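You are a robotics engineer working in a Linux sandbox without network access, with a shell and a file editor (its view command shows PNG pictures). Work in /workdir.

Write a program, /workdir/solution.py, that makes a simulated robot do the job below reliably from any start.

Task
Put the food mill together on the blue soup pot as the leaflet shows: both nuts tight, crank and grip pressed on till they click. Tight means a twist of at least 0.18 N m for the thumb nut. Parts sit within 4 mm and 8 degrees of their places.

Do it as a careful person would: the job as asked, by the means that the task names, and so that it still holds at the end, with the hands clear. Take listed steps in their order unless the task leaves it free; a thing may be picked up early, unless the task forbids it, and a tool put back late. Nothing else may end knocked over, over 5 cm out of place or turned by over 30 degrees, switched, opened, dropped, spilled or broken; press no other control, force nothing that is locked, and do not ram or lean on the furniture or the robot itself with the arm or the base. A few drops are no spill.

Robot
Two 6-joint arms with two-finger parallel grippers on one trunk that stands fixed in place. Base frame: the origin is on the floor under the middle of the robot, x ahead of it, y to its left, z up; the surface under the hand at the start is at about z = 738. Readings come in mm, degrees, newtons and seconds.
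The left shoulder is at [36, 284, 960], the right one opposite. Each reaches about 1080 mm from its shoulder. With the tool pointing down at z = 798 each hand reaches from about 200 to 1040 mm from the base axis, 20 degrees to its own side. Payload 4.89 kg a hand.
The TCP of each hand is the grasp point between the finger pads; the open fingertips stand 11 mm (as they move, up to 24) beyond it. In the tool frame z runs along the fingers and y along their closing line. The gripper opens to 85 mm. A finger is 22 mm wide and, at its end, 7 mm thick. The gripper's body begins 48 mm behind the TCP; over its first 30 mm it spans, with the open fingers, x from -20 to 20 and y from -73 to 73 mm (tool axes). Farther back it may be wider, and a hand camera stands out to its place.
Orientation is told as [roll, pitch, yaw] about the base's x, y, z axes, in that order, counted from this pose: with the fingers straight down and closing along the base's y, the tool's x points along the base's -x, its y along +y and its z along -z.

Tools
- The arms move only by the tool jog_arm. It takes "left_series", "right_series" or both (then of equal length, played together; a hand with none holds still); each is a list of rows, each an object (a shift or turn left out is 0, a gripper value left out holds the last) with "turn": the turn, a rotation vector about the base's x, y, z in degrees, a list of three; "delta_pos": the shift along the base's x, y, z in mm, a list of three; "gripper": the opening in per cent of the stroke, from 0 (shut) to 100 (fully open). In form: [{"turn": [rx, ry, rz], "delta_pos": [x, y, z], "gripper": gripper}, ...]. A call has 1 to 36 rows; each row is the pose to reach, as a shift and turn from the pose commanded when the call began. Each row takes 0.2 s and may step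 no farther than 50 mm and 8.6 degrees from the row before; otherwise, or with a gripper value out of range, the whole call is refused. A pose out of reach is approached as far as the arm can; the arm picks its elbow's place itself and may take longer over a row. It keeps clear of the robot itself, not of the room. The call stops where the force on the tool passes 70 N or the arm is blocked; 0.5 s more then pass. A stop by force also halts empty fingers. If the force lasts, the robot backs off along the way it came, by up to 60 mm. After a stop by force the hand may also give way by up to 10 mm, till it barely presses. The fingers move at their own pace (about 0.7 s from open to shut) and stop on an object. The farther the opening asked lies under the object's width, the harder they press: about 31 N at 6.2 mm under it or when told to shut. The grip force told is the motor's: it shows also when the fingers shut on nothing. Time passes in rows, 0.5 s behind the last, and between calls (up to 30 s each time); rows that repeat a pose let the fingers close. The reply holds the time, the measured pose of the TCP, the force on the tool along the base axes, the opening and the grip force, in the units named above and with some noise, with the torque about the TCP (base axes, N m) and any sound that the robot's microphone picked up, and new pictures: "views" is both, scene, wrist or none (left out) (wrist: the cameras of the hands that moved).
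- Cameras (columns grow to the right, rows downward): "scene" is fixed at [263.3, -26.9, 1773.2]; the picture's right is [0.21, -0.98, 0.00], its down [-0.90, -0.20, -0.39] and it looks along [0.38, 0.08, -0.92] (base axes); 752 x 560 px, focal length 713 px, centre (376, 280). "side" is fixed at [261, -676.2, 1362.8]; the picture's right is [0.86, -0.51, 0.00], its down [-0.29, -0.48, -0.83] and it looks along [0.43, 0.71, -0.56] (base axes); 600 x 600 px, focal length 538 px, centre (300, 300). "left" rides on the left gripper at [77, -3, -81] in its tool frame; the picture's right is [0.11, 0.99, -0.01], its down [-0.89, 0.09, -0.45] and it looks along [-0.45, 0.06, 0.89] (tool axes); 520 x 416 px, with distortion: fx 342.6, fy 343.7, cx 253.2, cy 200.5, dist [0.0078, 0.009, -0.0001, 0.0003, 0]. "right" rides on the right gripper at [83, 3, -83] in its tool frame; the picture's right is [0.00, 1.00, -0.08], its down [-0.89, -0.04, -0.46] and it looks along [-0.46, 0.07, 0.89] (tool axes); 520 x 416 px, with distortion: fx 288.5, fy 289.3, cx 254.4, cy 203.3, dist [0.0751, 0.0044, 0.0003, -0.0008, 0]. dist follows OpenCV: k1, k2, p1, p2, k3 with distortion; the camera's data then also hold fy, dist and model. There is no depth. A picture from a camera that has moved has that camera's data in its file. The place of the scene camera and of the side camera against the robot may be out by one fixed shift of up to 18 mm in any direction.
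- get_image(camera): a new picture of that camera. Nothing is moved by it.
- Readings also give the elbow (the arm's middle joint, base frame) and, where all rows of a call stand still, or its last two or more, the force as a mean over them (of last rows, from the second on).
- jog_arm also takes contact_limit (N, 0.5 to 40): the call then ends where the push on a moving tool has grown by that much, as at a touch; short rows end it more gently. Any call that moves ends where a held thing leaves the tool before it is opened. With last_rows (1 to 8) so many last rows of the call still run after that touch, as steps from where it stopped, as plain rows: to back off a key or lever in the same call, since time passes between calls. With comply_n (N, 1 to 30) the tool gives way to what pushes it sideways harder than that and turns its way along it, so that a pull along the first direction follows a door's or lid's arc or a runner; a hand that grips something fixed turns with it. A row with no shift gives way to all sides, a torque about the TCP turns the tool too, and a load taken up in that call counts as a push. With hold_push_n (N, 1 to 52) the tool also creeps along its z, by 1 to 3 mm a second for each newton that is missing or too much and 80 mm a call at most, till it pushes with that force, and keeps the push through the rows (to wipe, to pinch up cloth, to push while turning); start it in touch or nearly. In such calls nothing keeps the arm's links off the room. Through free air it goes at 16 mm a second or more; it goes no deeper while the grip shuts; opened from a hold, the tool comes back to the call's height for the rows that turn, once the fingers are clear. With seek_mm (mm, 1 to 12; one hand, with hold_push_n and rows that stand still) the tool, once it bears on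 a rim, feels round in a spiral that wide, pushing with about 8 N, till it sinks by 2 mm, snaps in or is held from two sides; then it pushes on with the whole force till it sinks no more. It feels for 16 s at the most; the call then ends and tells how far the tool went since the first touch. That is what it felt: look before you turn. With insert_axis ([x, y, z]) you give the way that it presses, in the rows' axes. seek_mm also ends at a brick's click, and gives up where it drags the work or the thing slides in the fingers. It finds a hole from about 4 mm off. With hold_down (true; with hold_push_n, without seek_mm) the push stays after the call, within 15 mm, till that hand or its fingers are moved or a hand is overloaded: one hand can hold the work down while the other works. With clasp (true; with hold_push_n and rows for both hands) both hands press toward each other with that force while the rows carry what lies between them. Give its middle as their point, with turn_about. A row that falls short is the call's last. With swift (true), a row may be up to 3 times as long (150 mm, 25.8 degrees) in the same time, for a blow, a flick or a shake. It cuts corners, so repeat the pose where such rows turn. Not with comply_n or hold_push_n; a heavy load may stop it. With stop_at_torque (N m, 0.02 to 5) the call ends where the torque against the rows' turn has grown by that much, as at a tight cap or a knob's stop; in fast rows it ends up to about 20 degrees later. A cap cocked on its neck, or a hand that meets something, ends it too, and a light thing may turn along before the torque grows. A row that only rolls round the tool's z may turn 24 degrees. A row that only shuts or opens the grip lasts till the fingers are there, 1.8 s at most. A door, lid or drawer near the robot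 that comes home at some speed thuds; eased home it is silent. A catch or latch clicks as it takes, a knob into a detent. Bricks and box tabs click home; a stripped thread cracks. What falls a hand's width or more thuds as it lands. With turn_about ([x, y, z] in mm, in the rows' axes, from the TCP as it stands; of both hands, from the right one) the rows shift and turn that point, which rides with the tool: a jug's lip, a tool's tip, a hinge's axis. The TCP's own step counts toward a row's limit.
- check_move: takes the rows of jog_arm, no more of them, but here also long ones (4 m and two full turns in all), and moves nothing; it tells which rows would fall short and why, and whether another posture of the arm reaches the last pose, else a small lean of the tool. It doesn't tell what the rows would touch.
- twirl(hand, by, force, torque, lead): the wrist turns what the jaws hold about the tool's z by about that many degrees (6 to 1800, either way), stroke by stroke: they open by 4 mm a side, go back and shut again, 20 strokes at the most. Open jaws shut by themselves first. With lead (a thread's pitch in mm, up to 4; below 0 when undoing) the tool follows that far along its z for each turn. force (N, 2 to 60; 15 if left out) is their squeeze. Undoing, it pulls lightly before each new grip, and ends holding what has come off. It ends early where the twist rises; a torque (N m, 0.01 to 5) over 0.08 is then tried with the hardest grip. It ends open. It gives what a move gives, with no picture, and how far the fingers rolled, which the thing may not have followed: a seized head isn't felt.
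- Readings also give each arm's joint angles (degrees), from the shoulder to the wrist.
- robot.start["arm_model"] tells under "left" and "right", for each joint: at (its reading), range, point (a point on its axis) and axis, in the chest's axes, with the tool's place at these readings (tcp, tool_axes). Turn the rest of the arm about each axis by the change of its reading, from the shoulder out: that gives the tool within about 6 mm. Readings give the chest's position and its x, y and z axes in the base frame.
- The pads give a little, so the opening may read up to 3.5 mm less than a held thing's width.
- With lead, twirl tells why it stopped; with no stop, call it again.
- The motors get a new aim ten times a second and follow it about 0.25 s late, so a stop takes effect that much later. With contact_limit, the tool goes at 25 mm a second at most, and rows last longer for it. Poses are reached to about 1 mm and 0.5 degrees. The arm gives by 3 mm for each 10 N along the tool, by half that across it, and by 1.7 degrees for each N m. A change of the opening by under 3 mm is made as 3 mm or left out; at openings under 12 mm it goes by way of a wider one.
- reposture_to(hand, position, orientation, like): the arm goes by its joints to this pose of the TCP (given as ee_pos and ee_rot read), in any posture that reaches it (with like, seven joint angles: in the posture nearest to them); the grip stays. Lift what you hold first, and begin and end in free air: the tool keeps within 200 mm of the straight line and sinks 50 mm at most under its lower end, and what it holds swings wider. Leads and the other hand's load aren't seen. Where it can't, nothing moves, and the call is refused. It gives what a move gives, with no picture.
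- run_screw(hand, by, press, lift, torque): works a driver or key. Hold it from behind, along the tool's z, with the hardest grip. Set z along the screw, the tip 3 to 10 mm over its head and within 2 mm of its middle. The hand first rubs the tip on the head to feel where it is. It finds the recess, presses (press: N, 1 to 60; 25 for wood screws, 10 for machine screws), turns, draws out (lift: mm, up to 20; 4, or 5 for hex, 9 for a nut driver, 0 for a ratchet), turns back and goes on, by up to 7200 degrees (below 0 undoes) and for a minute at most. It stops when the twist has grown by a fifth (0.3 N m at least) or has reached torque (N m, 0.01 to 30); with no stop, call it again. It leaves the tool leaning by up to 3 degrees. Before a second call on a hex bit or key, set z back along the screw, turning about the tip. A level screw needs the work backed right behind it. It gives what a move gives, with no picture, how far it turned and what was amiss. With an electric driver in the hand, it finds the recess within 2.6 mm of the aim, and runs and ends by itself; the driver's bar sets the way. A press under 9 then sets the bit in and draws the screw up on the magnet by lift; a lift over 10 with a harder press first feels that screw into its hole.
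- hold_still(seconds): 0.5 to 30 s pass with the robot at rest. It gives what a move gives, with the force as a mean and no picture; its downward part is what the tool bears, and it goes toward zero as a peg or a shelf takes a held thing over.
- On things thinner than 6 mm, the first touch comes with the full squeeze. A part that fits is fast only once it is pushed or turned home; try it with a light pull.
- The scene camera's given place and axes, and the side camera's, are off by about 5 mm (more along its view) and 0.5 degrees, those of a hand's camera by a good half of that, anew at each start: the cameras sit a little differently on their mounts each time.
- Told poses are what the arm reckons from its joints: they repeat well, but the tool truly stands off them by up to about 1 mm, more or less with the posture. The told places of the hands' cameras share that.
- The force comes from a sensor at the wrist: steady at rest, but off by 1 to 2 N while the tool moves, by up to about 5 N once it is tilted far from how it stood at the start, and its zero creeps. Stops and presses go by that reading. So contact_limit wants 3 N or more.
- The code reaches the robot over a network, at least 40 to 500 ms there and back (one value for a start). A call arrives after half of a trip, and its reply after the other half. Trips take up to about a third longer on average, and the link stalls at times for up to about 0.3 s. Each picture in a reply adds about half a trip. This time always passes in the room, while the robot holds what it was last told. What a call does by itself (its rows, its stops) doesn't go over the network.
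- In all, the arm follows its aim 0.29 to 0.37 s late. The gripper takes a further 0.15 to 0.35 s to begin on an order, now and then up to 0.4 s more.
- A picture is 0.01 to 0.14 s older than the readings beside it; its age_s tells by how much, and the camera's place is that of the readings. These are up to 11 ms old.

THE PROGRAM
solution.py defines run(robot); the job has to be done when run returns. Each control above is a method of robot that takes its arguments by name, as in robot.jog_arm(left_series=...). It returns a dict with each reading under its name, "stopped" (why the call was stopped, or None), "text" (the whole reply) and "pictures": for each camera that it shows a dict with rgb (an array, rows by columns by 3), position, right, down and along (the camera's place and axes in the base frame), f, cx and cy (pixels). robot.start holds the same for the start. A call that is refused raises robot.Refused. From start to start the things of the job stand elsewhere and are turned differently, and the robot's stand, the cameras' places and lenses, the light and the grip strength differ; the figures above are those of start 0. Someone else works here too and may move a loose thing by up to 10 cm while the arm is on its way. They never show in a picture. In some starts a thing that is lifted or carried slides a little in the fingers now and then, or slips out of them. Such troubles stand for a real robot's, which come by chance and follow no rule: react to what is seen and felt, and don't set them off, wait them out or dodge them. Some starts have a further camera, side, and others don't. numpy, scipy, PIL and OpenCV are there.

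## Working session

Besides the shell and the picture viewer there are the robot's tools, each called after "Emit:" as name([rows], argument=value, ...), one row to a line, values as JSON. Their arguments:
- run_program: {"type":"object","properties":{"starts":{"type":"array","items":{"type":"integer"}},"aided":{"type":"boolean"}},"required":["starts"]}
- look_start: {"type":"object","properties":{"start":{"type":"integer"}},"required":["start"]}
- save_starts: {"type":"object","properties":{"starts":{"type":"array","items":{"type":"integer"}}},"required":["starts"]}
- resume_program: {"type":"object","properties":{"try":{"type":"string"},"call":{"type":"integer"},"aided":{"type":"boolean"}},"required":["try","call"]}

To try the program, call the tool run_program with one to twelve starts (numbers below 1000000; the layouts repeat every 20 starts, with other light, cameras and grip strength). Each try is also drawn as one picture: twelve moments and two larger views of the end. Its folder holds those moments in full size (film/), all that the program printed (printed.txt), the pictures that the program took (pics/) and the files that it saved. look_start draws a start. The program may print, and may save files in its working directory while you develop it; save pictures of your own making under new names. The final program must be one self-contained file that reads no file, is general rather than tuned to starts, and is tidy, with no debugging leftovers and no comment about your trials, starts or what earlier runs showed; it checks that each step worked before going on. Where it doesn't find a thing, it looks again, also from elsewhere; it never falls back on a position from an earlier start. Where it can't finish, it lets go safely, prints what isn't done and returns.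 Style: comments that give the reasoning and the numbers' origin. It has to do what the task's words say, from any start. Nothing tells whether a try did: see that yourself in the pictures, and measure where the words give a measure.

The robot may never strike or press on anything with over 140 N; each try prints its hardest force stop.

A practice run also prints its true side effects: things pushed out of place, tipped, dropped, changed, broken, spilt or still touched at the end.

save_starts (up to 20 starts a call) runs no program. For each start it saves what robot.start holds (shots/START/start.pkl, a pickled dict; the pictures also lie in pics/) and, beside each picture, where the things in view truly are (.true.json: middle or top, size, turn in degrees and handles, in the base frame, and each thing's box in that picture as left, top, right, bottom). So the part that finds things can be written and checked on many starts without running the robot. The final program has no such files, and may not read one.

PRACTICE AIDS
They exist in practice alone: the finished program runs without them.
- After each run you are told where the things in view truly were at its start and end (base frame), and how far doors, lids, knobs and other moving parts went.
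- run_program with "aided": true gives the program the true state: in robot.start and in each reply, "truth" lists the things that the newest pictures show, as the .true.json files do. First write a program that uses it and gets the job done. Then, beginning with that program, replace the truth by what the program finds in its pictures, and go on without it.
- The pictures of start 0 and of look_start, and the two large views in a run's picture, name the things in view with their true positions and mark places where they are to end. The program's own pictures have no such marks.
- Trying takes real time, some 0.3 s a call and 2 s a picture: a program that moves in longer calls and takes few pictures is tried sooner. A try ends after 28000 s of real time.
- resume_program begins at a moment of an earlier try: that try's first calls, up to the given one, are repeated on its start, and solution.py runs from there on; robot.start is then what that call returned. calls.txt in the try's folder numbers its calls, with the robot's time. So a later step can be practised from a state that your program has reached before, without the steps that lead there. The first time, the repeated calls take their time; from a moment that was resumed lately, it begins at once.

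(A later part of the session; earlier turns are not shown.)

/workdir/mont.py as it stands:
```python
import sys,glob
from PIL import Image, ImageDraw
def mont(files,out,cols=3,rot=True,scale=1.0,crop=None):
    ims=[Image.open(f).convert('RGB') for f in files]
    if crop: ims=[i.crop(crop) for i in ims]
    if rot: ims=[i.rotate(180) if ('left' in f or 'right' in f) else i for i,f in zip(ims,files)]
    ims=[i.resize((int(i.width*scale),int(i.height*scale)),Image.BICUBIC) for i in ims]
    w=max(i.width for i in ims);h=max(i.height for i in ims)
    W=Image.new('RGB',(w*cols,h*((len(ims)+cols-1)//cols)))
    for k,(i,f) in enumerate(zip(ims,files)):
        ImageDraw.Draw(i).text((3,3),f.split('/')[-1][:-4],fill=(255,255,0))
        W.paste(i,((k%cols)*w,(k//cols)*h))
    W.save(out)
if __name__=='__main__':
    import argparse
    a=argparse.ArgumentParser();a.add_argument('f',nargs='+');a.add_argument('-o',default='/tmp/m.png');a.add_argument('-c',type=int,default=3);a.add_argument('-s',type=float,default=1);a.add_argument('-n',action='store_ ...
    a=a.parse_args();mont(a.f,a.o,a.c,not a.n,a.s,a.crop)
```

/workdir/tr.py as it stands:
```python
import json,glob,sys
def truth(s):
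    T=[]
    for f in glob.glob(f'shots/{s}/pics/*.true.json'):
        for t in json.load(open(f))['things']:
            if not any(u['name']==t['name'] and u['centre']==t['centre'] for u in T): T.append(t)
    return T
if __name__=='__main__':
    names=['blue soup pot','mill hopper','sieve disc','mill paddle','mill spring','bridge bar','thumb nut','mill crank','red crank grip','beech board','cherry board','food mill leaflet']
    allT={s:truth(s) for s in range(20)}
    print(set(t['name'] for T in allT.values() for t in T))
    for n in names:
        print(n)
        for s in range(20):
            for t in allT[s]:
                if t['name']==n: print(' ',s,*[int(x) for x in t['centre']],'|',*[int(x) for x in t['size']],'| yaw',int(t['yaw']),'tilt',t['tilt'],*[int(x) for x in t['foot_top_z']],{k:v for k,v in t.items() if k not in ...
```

Emit:
run_program(starts=[4], aided=true)

```text
start 4: the program ran to its end; ended at 251 s after 199 calls; force stops 0; side effects: none; picture: runs/005_start4/film.png
truly, at the start (base frame, mm): blue soup pot middle [638.0, -14.0, 769.0], turned -143.0 degrees; mill hopper middle [683.0, -286.0, 780.0], turned 11.0 degrees; sieve disc middle [787.0, 289.0, 753.0], turned 75.0 degrees; mill paddle middle [778.0, 123.0, 784.0], turned 2.0 degrees; mill spring middle [575.0, -315.0, 756.0], turned -39.0 degrees; bridge bar middle [712.0, 252.0, 748.0], turned 92.0 degrees; thumb nut middle [648.0, 229.0, 750.0], turned 61.0 degrees; thumb nut middle [520.0, -295.0, 740.0], turned 153.0 degrees; mill crank middle [647.0, 297.0, 755.0], turned 50.0 degrees; red crank grip middle [544.0, 172.0, 745.0], turned 126.0 degrees; beech board middle [688.0, -335.0, 738.0], turned -85.0 degrees; cherry board middle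 [719.0, 232.0, 738.0], turned -90.0 degrees; food mill leaflet middle [969.0, -50.0, 864.0], turned -92.0 degrees
truly, at the end (base frame, mm): blue soup pot middle [638.0, -14.0, 769.0], turned -143.0 degrees; mill hopper middle [686.0, -293.0, 780.0], turned 16.0 degrees; sieve disc middle [787.0, 289.0, 753.0], turned 75.0 degrees; mill paddle middle [778.0, 123.0, 784.0], turned 2.0 degrees; mill spring middle [575.0, -315.0, 756.0], turned -39.0 degrees; bridge bar middle [712.0, 252.0, 748.0], turned 92.0 degrees; thumb nut middle [648.0, 229.0, 750.0], turned 61.0 degrees; thumb nut middle [520.0, -295.0, 740.0], turned 153.0 degrees; mill crank middle [647.0, 297.0, 755.0], turned 50.0 degrees; red crank grip middle [544.0, 172.0, 745.0], turned 126.0 degrees; beech board middle [688.0, -335.0, 738.0], turned -85.0 degrees
0 sieve disc [ 0.2  0.4 -0.1] [ 0.2  0.5 -1.1]
1 sieve disc [-0.5 -0.8 -0.6] [-0.3 -0.7 -0.2]
2 sieve disc [ 0.4 -0.3 -0.2] [ 0.4 -0.2 -0.1]
3 mill paddle [ 0.6 -0.3 -0.5] [ 0.6 -0.3 -0.4]
4 mill paddle [-0.  -0.4  0.5] [ 0.1 -0.3  0.3]
5 mill paddle [ 0.1 -0.1 -0.7] [-0.  -0.1 -0.4]
6 mill paddle [0.4 0.4 0.7] [-0.   0.3 -0.2]
7 mill paddle [-0.8 -0.6  0.4] [-0.5 -0.2  0.2]
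8 mill paddle [-0.2  0.8  0.5] [-0.1  0.8  0.5]
9 bridge bar [ 0.1  0.2 -1. ] [ 0.3 -0.1 -0.3]
10 bridge bar [-0.1 -0.2 -0. ] [-0.1  0.   0.1]
11 bridge bar [0.4 0.2 0.1] [0.2 0.1 0.3]
12 thumb nut [ 0.2 -0.  -0.3] [ 0.  -0.  -0.3]
13 thumb nut [ 0.1 -0.2  0.1] [-0.  -0.1  0.2]
14 thumb nut [-0.   0.3  0.3] [-0.   0.4  0.2]
15 mill crank [-0.4  0.2  0.6] [-0.4  0.3  0.6]
16 mill crank [ 0.3 -0.  -0.3] [ 0.5 -0.   0.1]
17 mill crank [-0.3  0.2  0.1] [-0.1  0.2 -0.2]
18 mill crank [-0.4 -0.5 -1. ] [-0.1 -0.1 -0.9]
19 mill crank [-0.5 -0.1 -0.5] [-0.4 -0.  -0.3]
20 mill crank [ 0.3  0.1 -0. ] [ 0.5  0.2 -0. ]
21 red crank grip [-0.4 -0.2  0.7] [-0.4 -0.2  0.6]
22 red crank grip [-0.8 -0.3 -0.4] [-0.5 -0.3 -0.1]
23 red crank grip [ 0.5 -0.8 -0.8] [ 0.4 -0.7 -0.4]
stopped stopped in row 9 (left hand): the arm was blocked (forearm on something outside); the commanded pose is now the measured one
24 blue soup pot [ 0.5 -0.6  0.2] [ 0.5 -0.6  0.2]
25 blue soup pot [0.2 0.4 0.4] [0.3 0.4 0.3]
26 blue soup pot [ 0.3 -0.6  0.2] [ 0.3 -0.5  0.4]
27 mill hopper [ 0.8 -0.2 -0.1] [ 0.7 -0.2 -0.1]
28 mill hopper [-0.1  0.1 -0.1] [ 0.1  0.2 -0. ]
29 mill hopper [-0.7  0.2 -0. ] [-0.5  0.1 -0. ]
30 mill hopper [ 0.1  0.5 -0.3] [ 0.1  0.2 -0.3]
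31 mill hopper [ 0.   0.1 -0.3] [-0.1 -0.1 -0.5]
32 mill hopper [-0.9  0.1  0.6] [-1.   0.   0.3]
33 mill spring [-0.   0.7  0.4] [-0.5 -0.3  0.3]
34 mill spring [-0.1  1.1  1. ] [-0.4  0.9  0.7]
35 mill spring [-0.7 -0.3  0.2] [-0.6 -0.4  0.2]
36 thumb nut [ 0.5 -0.5  0.5] [ 0.5 -0.5  0.5]
37 thumb nut [ 0.6 -0.4 -0.2] [ 0.5 -0.4 -0.1]
38 thumb nut [-0.5 -0.5 -0.6] [-0.3 -0.6 -0.3]
```

```bash
cd /workdir; python3 - <<'E'
import pickle,numpy as np,cv2
from PIL import Image
log=pickle.load(open('runs/005_start4/log.pkl','rb'))
def g(i,w=None):
    p=log[i][1]; im=p['rgb'][::-1,::-1]
    if w: 
        cx,cy=int(520-p['cx']),int(416-p['cy']);h=int(w*.8)
        im=im[cy-h:cy+h,cx-w:cx+w]
    im=(255*(im/255.)**0.8).astype(np.uint8)
    im=cv2.resize(im,(520,416),interpolation=cv2.INTER_CUBIC)
    cv2.putText(im,str(i),(3,15),0,.5,(255,255,0));return im
def sheet(L,o): Image.fromarray(np.vstack([np.hstack([g(*a) for a in L[k:k+3]]) for k in range(0,len(L),3)])).save(o)
sheet([(3,130),(4,150),(5,150),(6,130),(7,170),(8,170),(9,200),(12,60),(14,60)],'/tmp/a.png')
sheet([(15,120),(18,130),(19,130),(21,80),(30,220),(31,220),(33,60),(35,60),(23,80)],'/tmp/b.png')
E
```

```text
(no output)
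```

View /tmp/a.png

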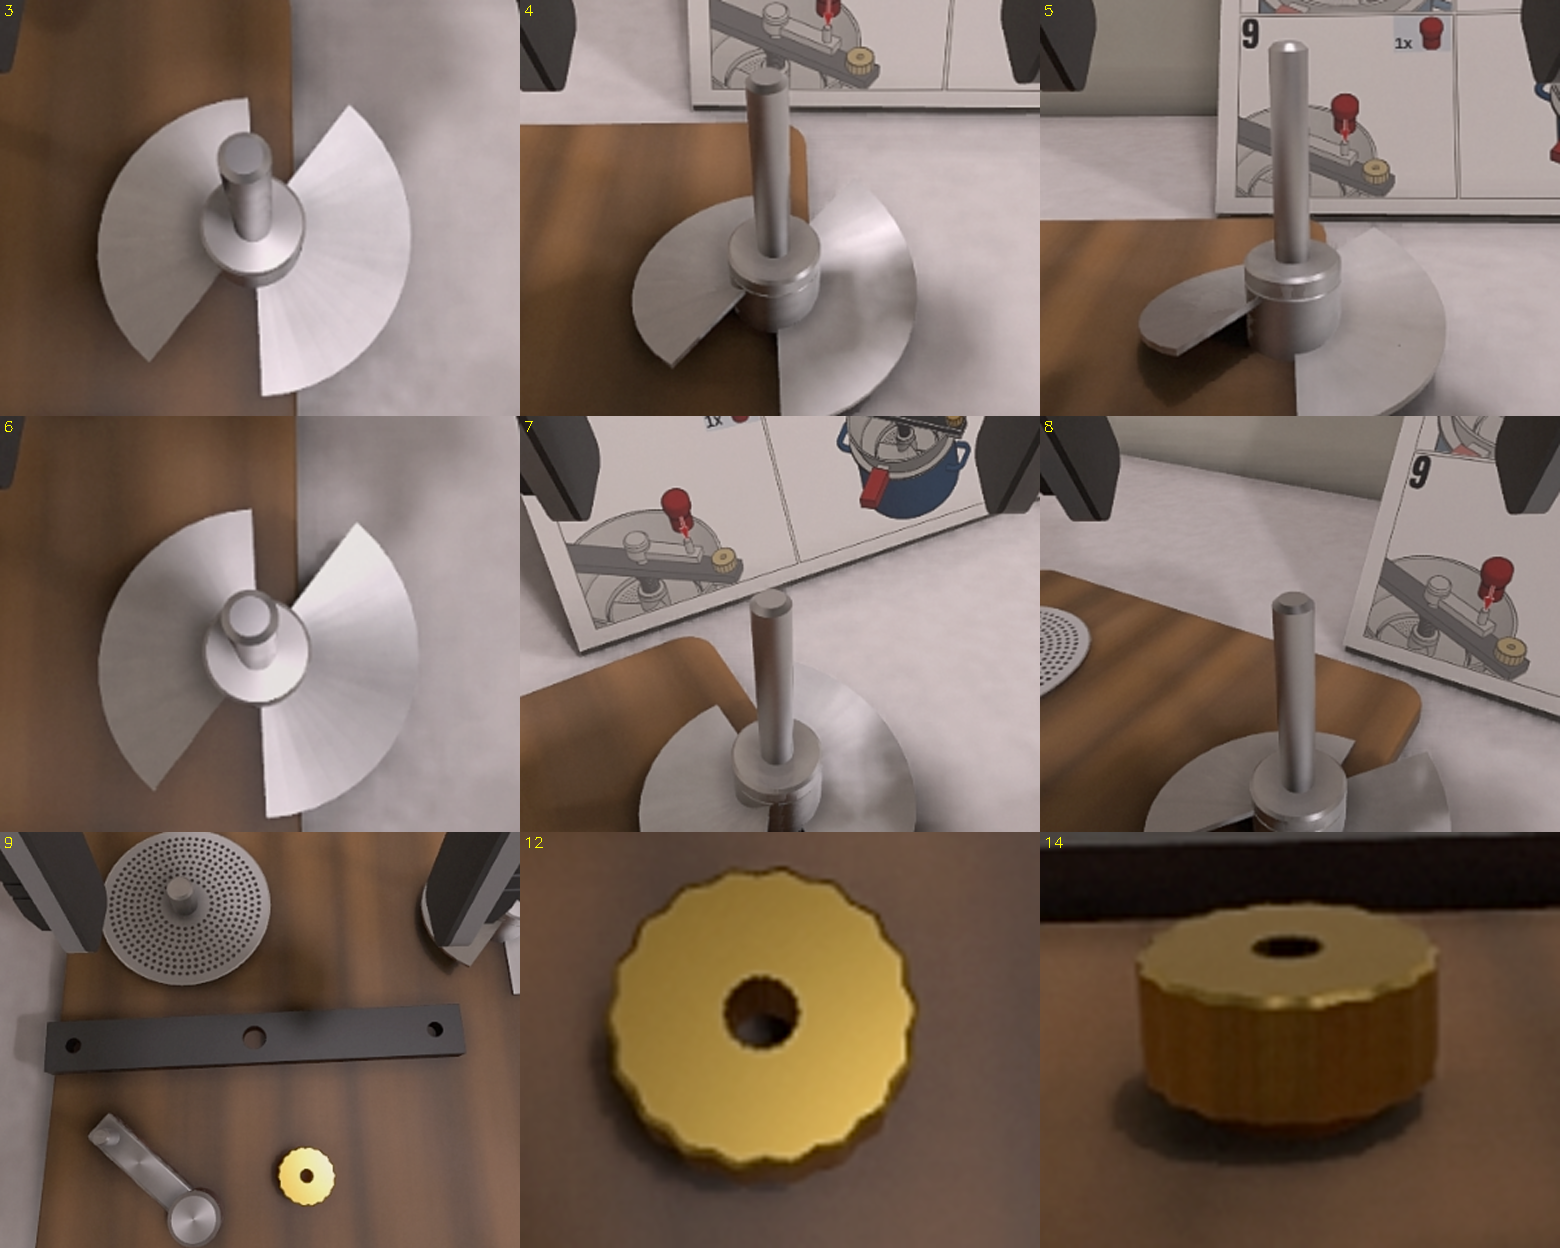

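View /tmp/b.png

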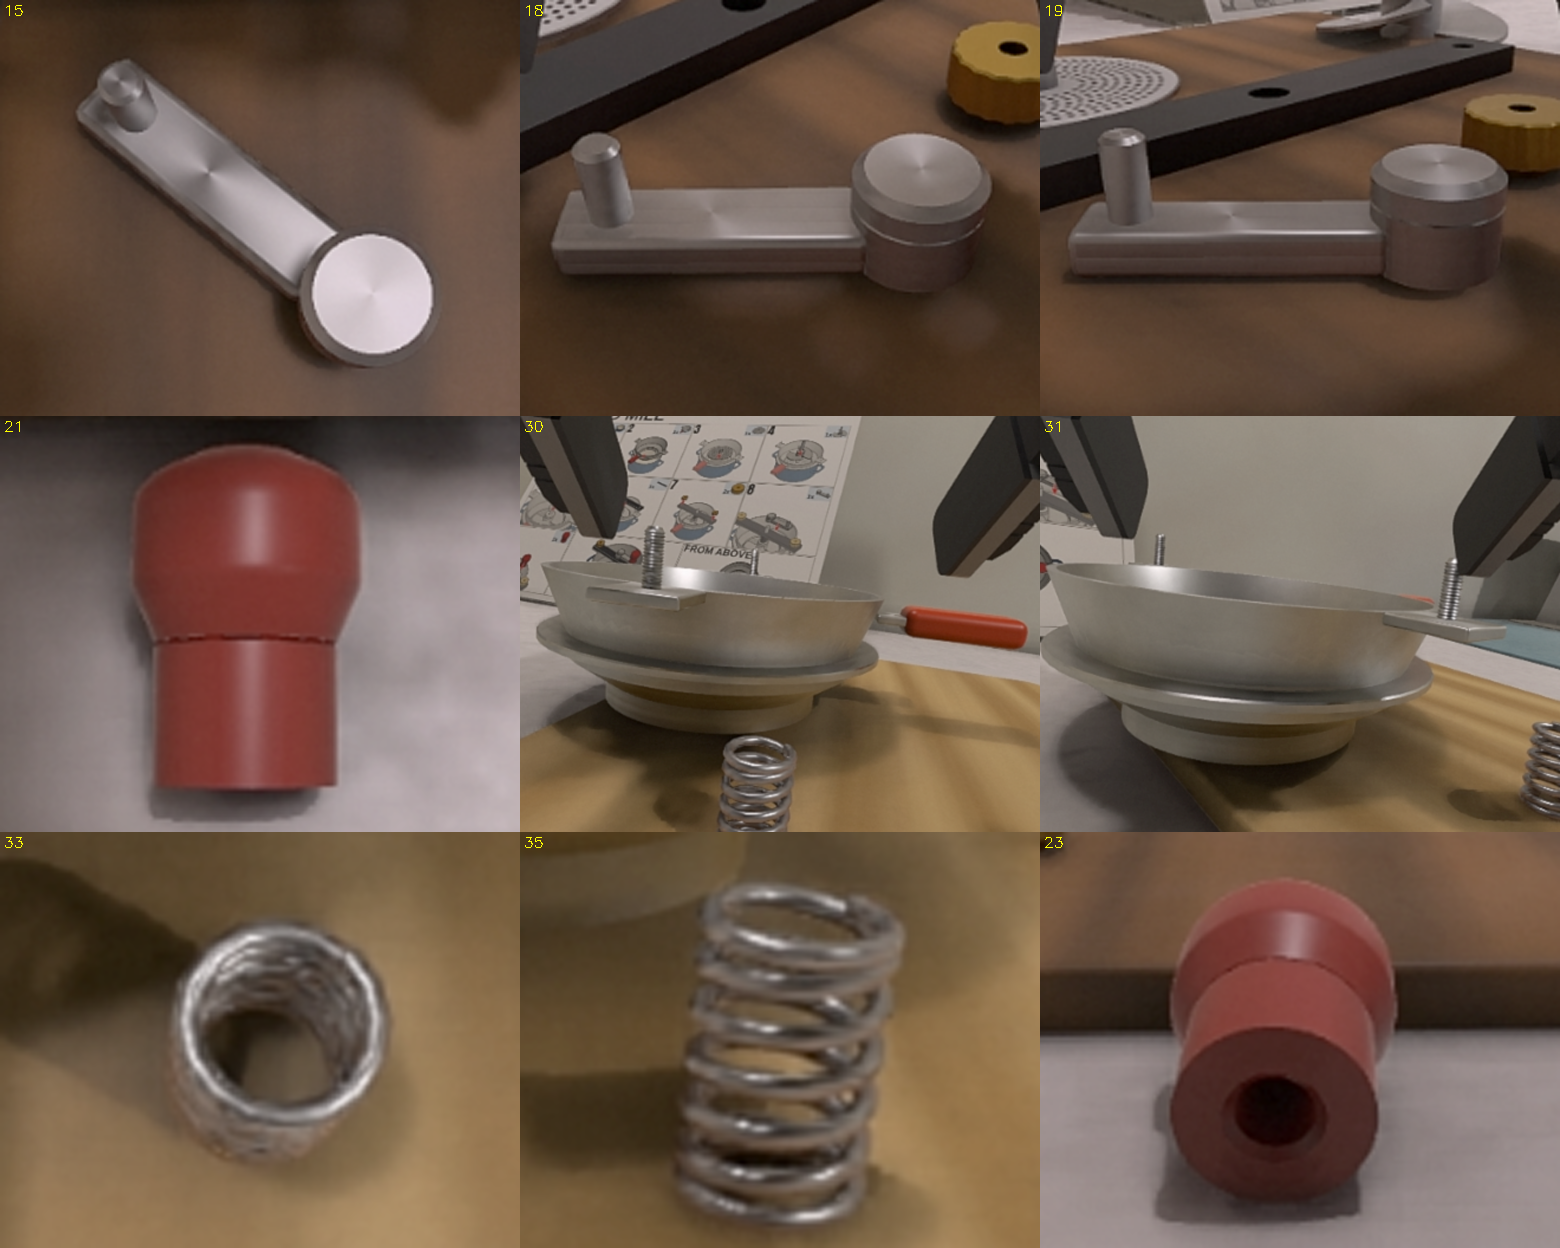

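```bash
cd /workdir; ls -l --time-style=full-iso runs/005_start4/ | head; python3 mont.py $(for i in 4 5 6 7 8 9 10 11 12 13 14 15 16 17 18 19; do echo shots/$i/pics/000_scene.png; done) -c 4 -s 0.6
```

```text
total 26008
-rw-r--r-- 1 agent agent     3867 1970-01-01 00:00:00.000000000 +0000 calls.txt
drwxr-xr-x 2 agent agent     4096 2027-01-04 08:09:55.803755346 +0000 film
-rw-r--r-- 1 agent agent  1281403 1970-01-01 00:00:00.000000000 +0000 film.png
-rw-r--r-- 1 agent agent 25328196 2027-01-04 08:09:48.731755047 +0000 log.pkl
drwxr-xr-x 2 agent agent     4096 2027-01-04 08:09:48.701606223 +0000 pics
-rw-r--r-- 1 agent agent     2010 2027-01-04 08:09:48.707755046 +0000 printed.txt
-rw-r--r-- 1 agent agent     3042 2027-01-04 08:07:39.266585354 +0000 solution.py
```

View /tmp/m.png

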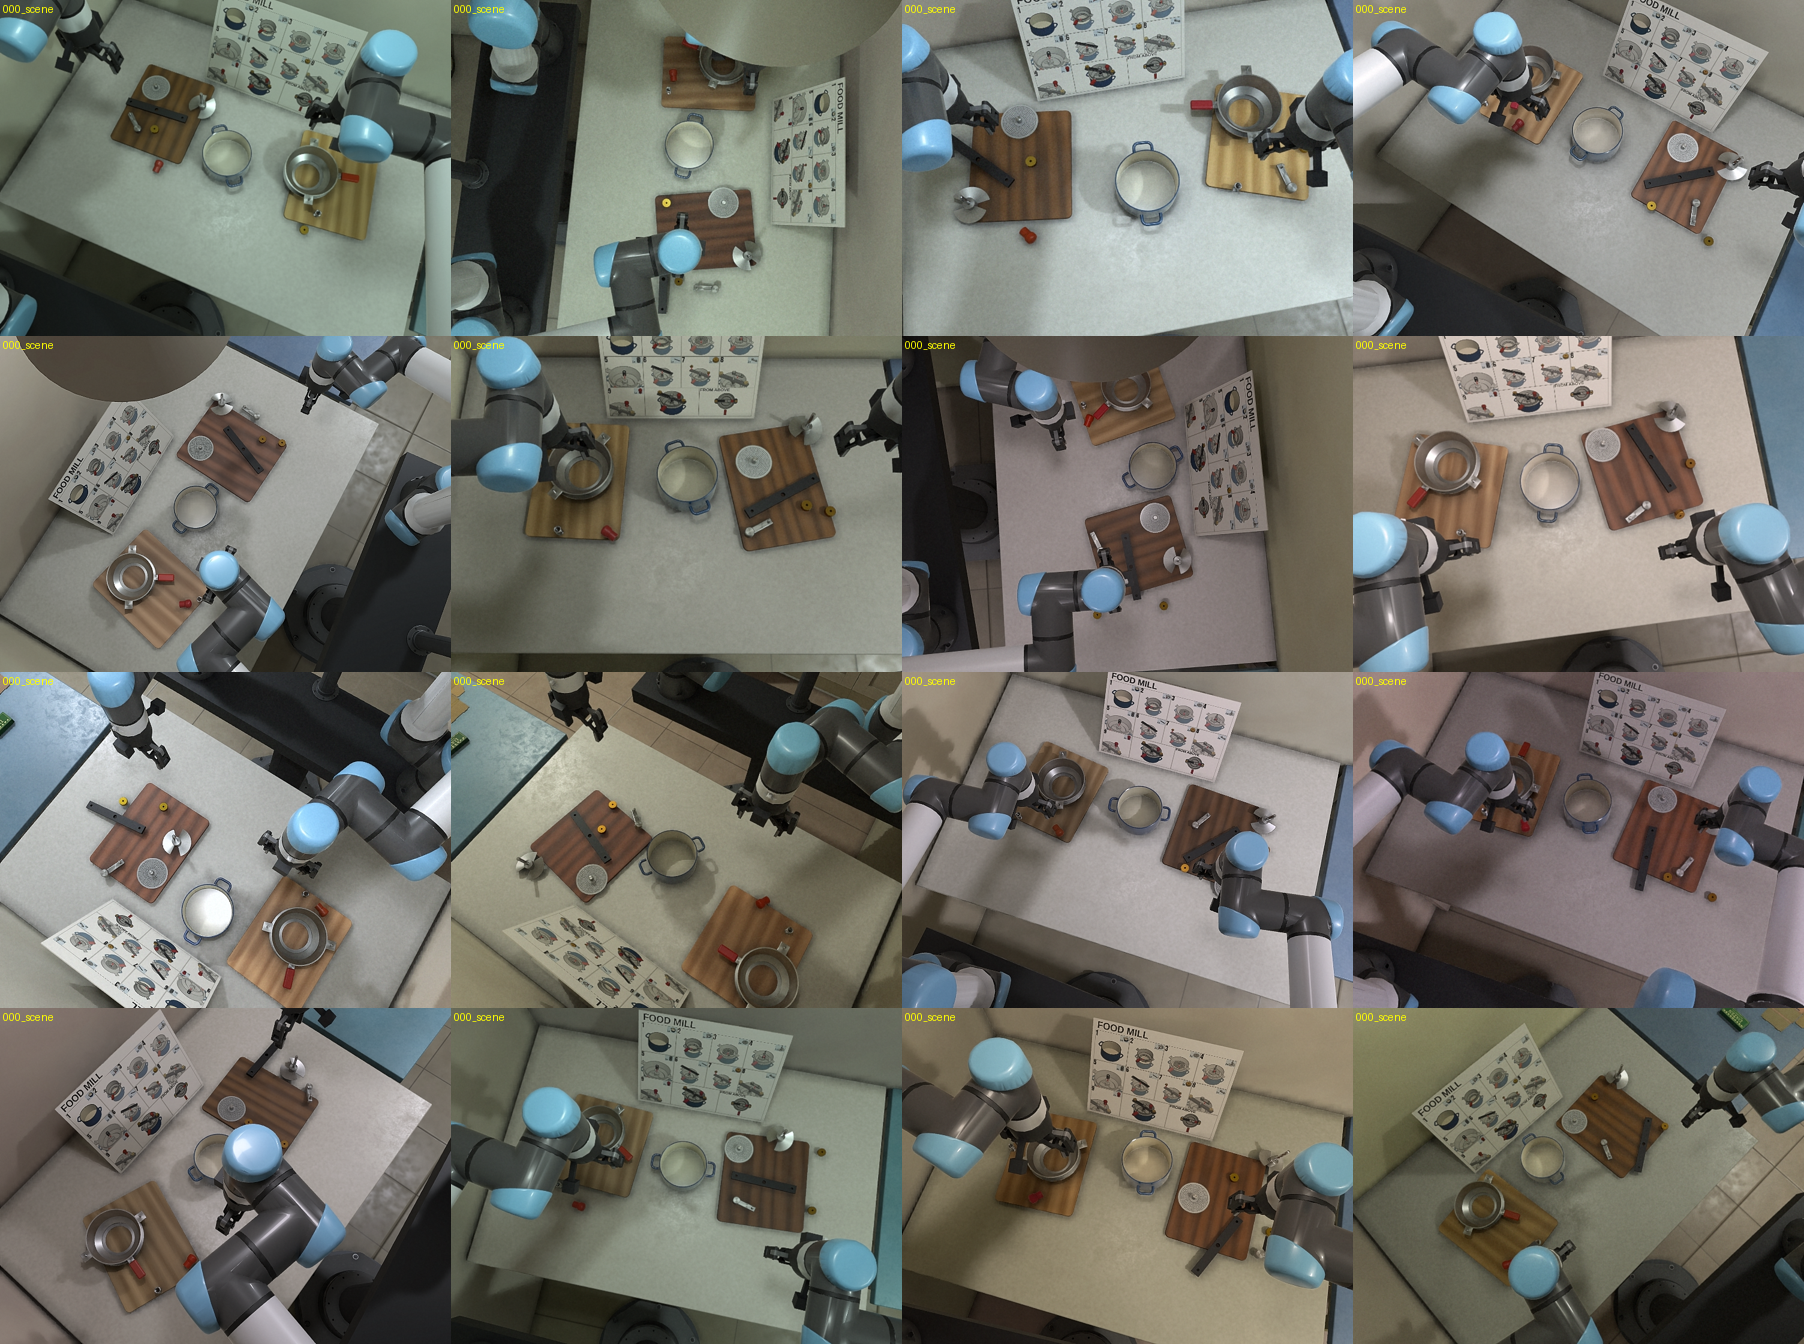

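```bash
cd /workdir; python3 - <<'E'
import pickle,numpy as np,cv2
from PIL import Image
from tr import truth
out=[]
for s in range(20):
    T=truth(s); z=[t for t in T if 'pot' in t['name']][0]['foot_top_z'][0]
    acc=[]
    for ss in (s,s+20):
      d=pickle.load(open(f'shots/{ss}/start.pkl','rb'))
      for cam in ('scene',):
        p=d['pictures'][cam]
        X,Y=np.meshgrid(np.arange(1400,100,-5.),np.arange(1000,-900,-5.),indexing='ij')
        P=np.stack([X,Y,X*0+z],-1)-p['position']
        u=P@p['right']/(P@p['along'])*p['f']+p['cx'];v=P@p['down']/(P@p['along'])*p['f']+p['cy']
        acc.append(cv2.remap(p['rgb'],u.astype('f'),v.astype('f'),1))
    im=max(acc,key=lambda a:(a[:,:80].sum(2)>0).sum()).copy()
    for y in (800,700,600,0,-600): im[::4,(1000-y)//5]=(255,255,0)
    for x in (1200,1000,400): im[(1400-x)//5,::4]=(255,0,0)
    cv2.putText(im,str(s),(3,15),0,.5,(255,255,255));out.append(im)
Image.fromarray(np.vstack([np.hstack(out[k:k+5]) for k in range(0,20,5)])).save('/tmp/m.png')
E
```

```text
(no output)
```

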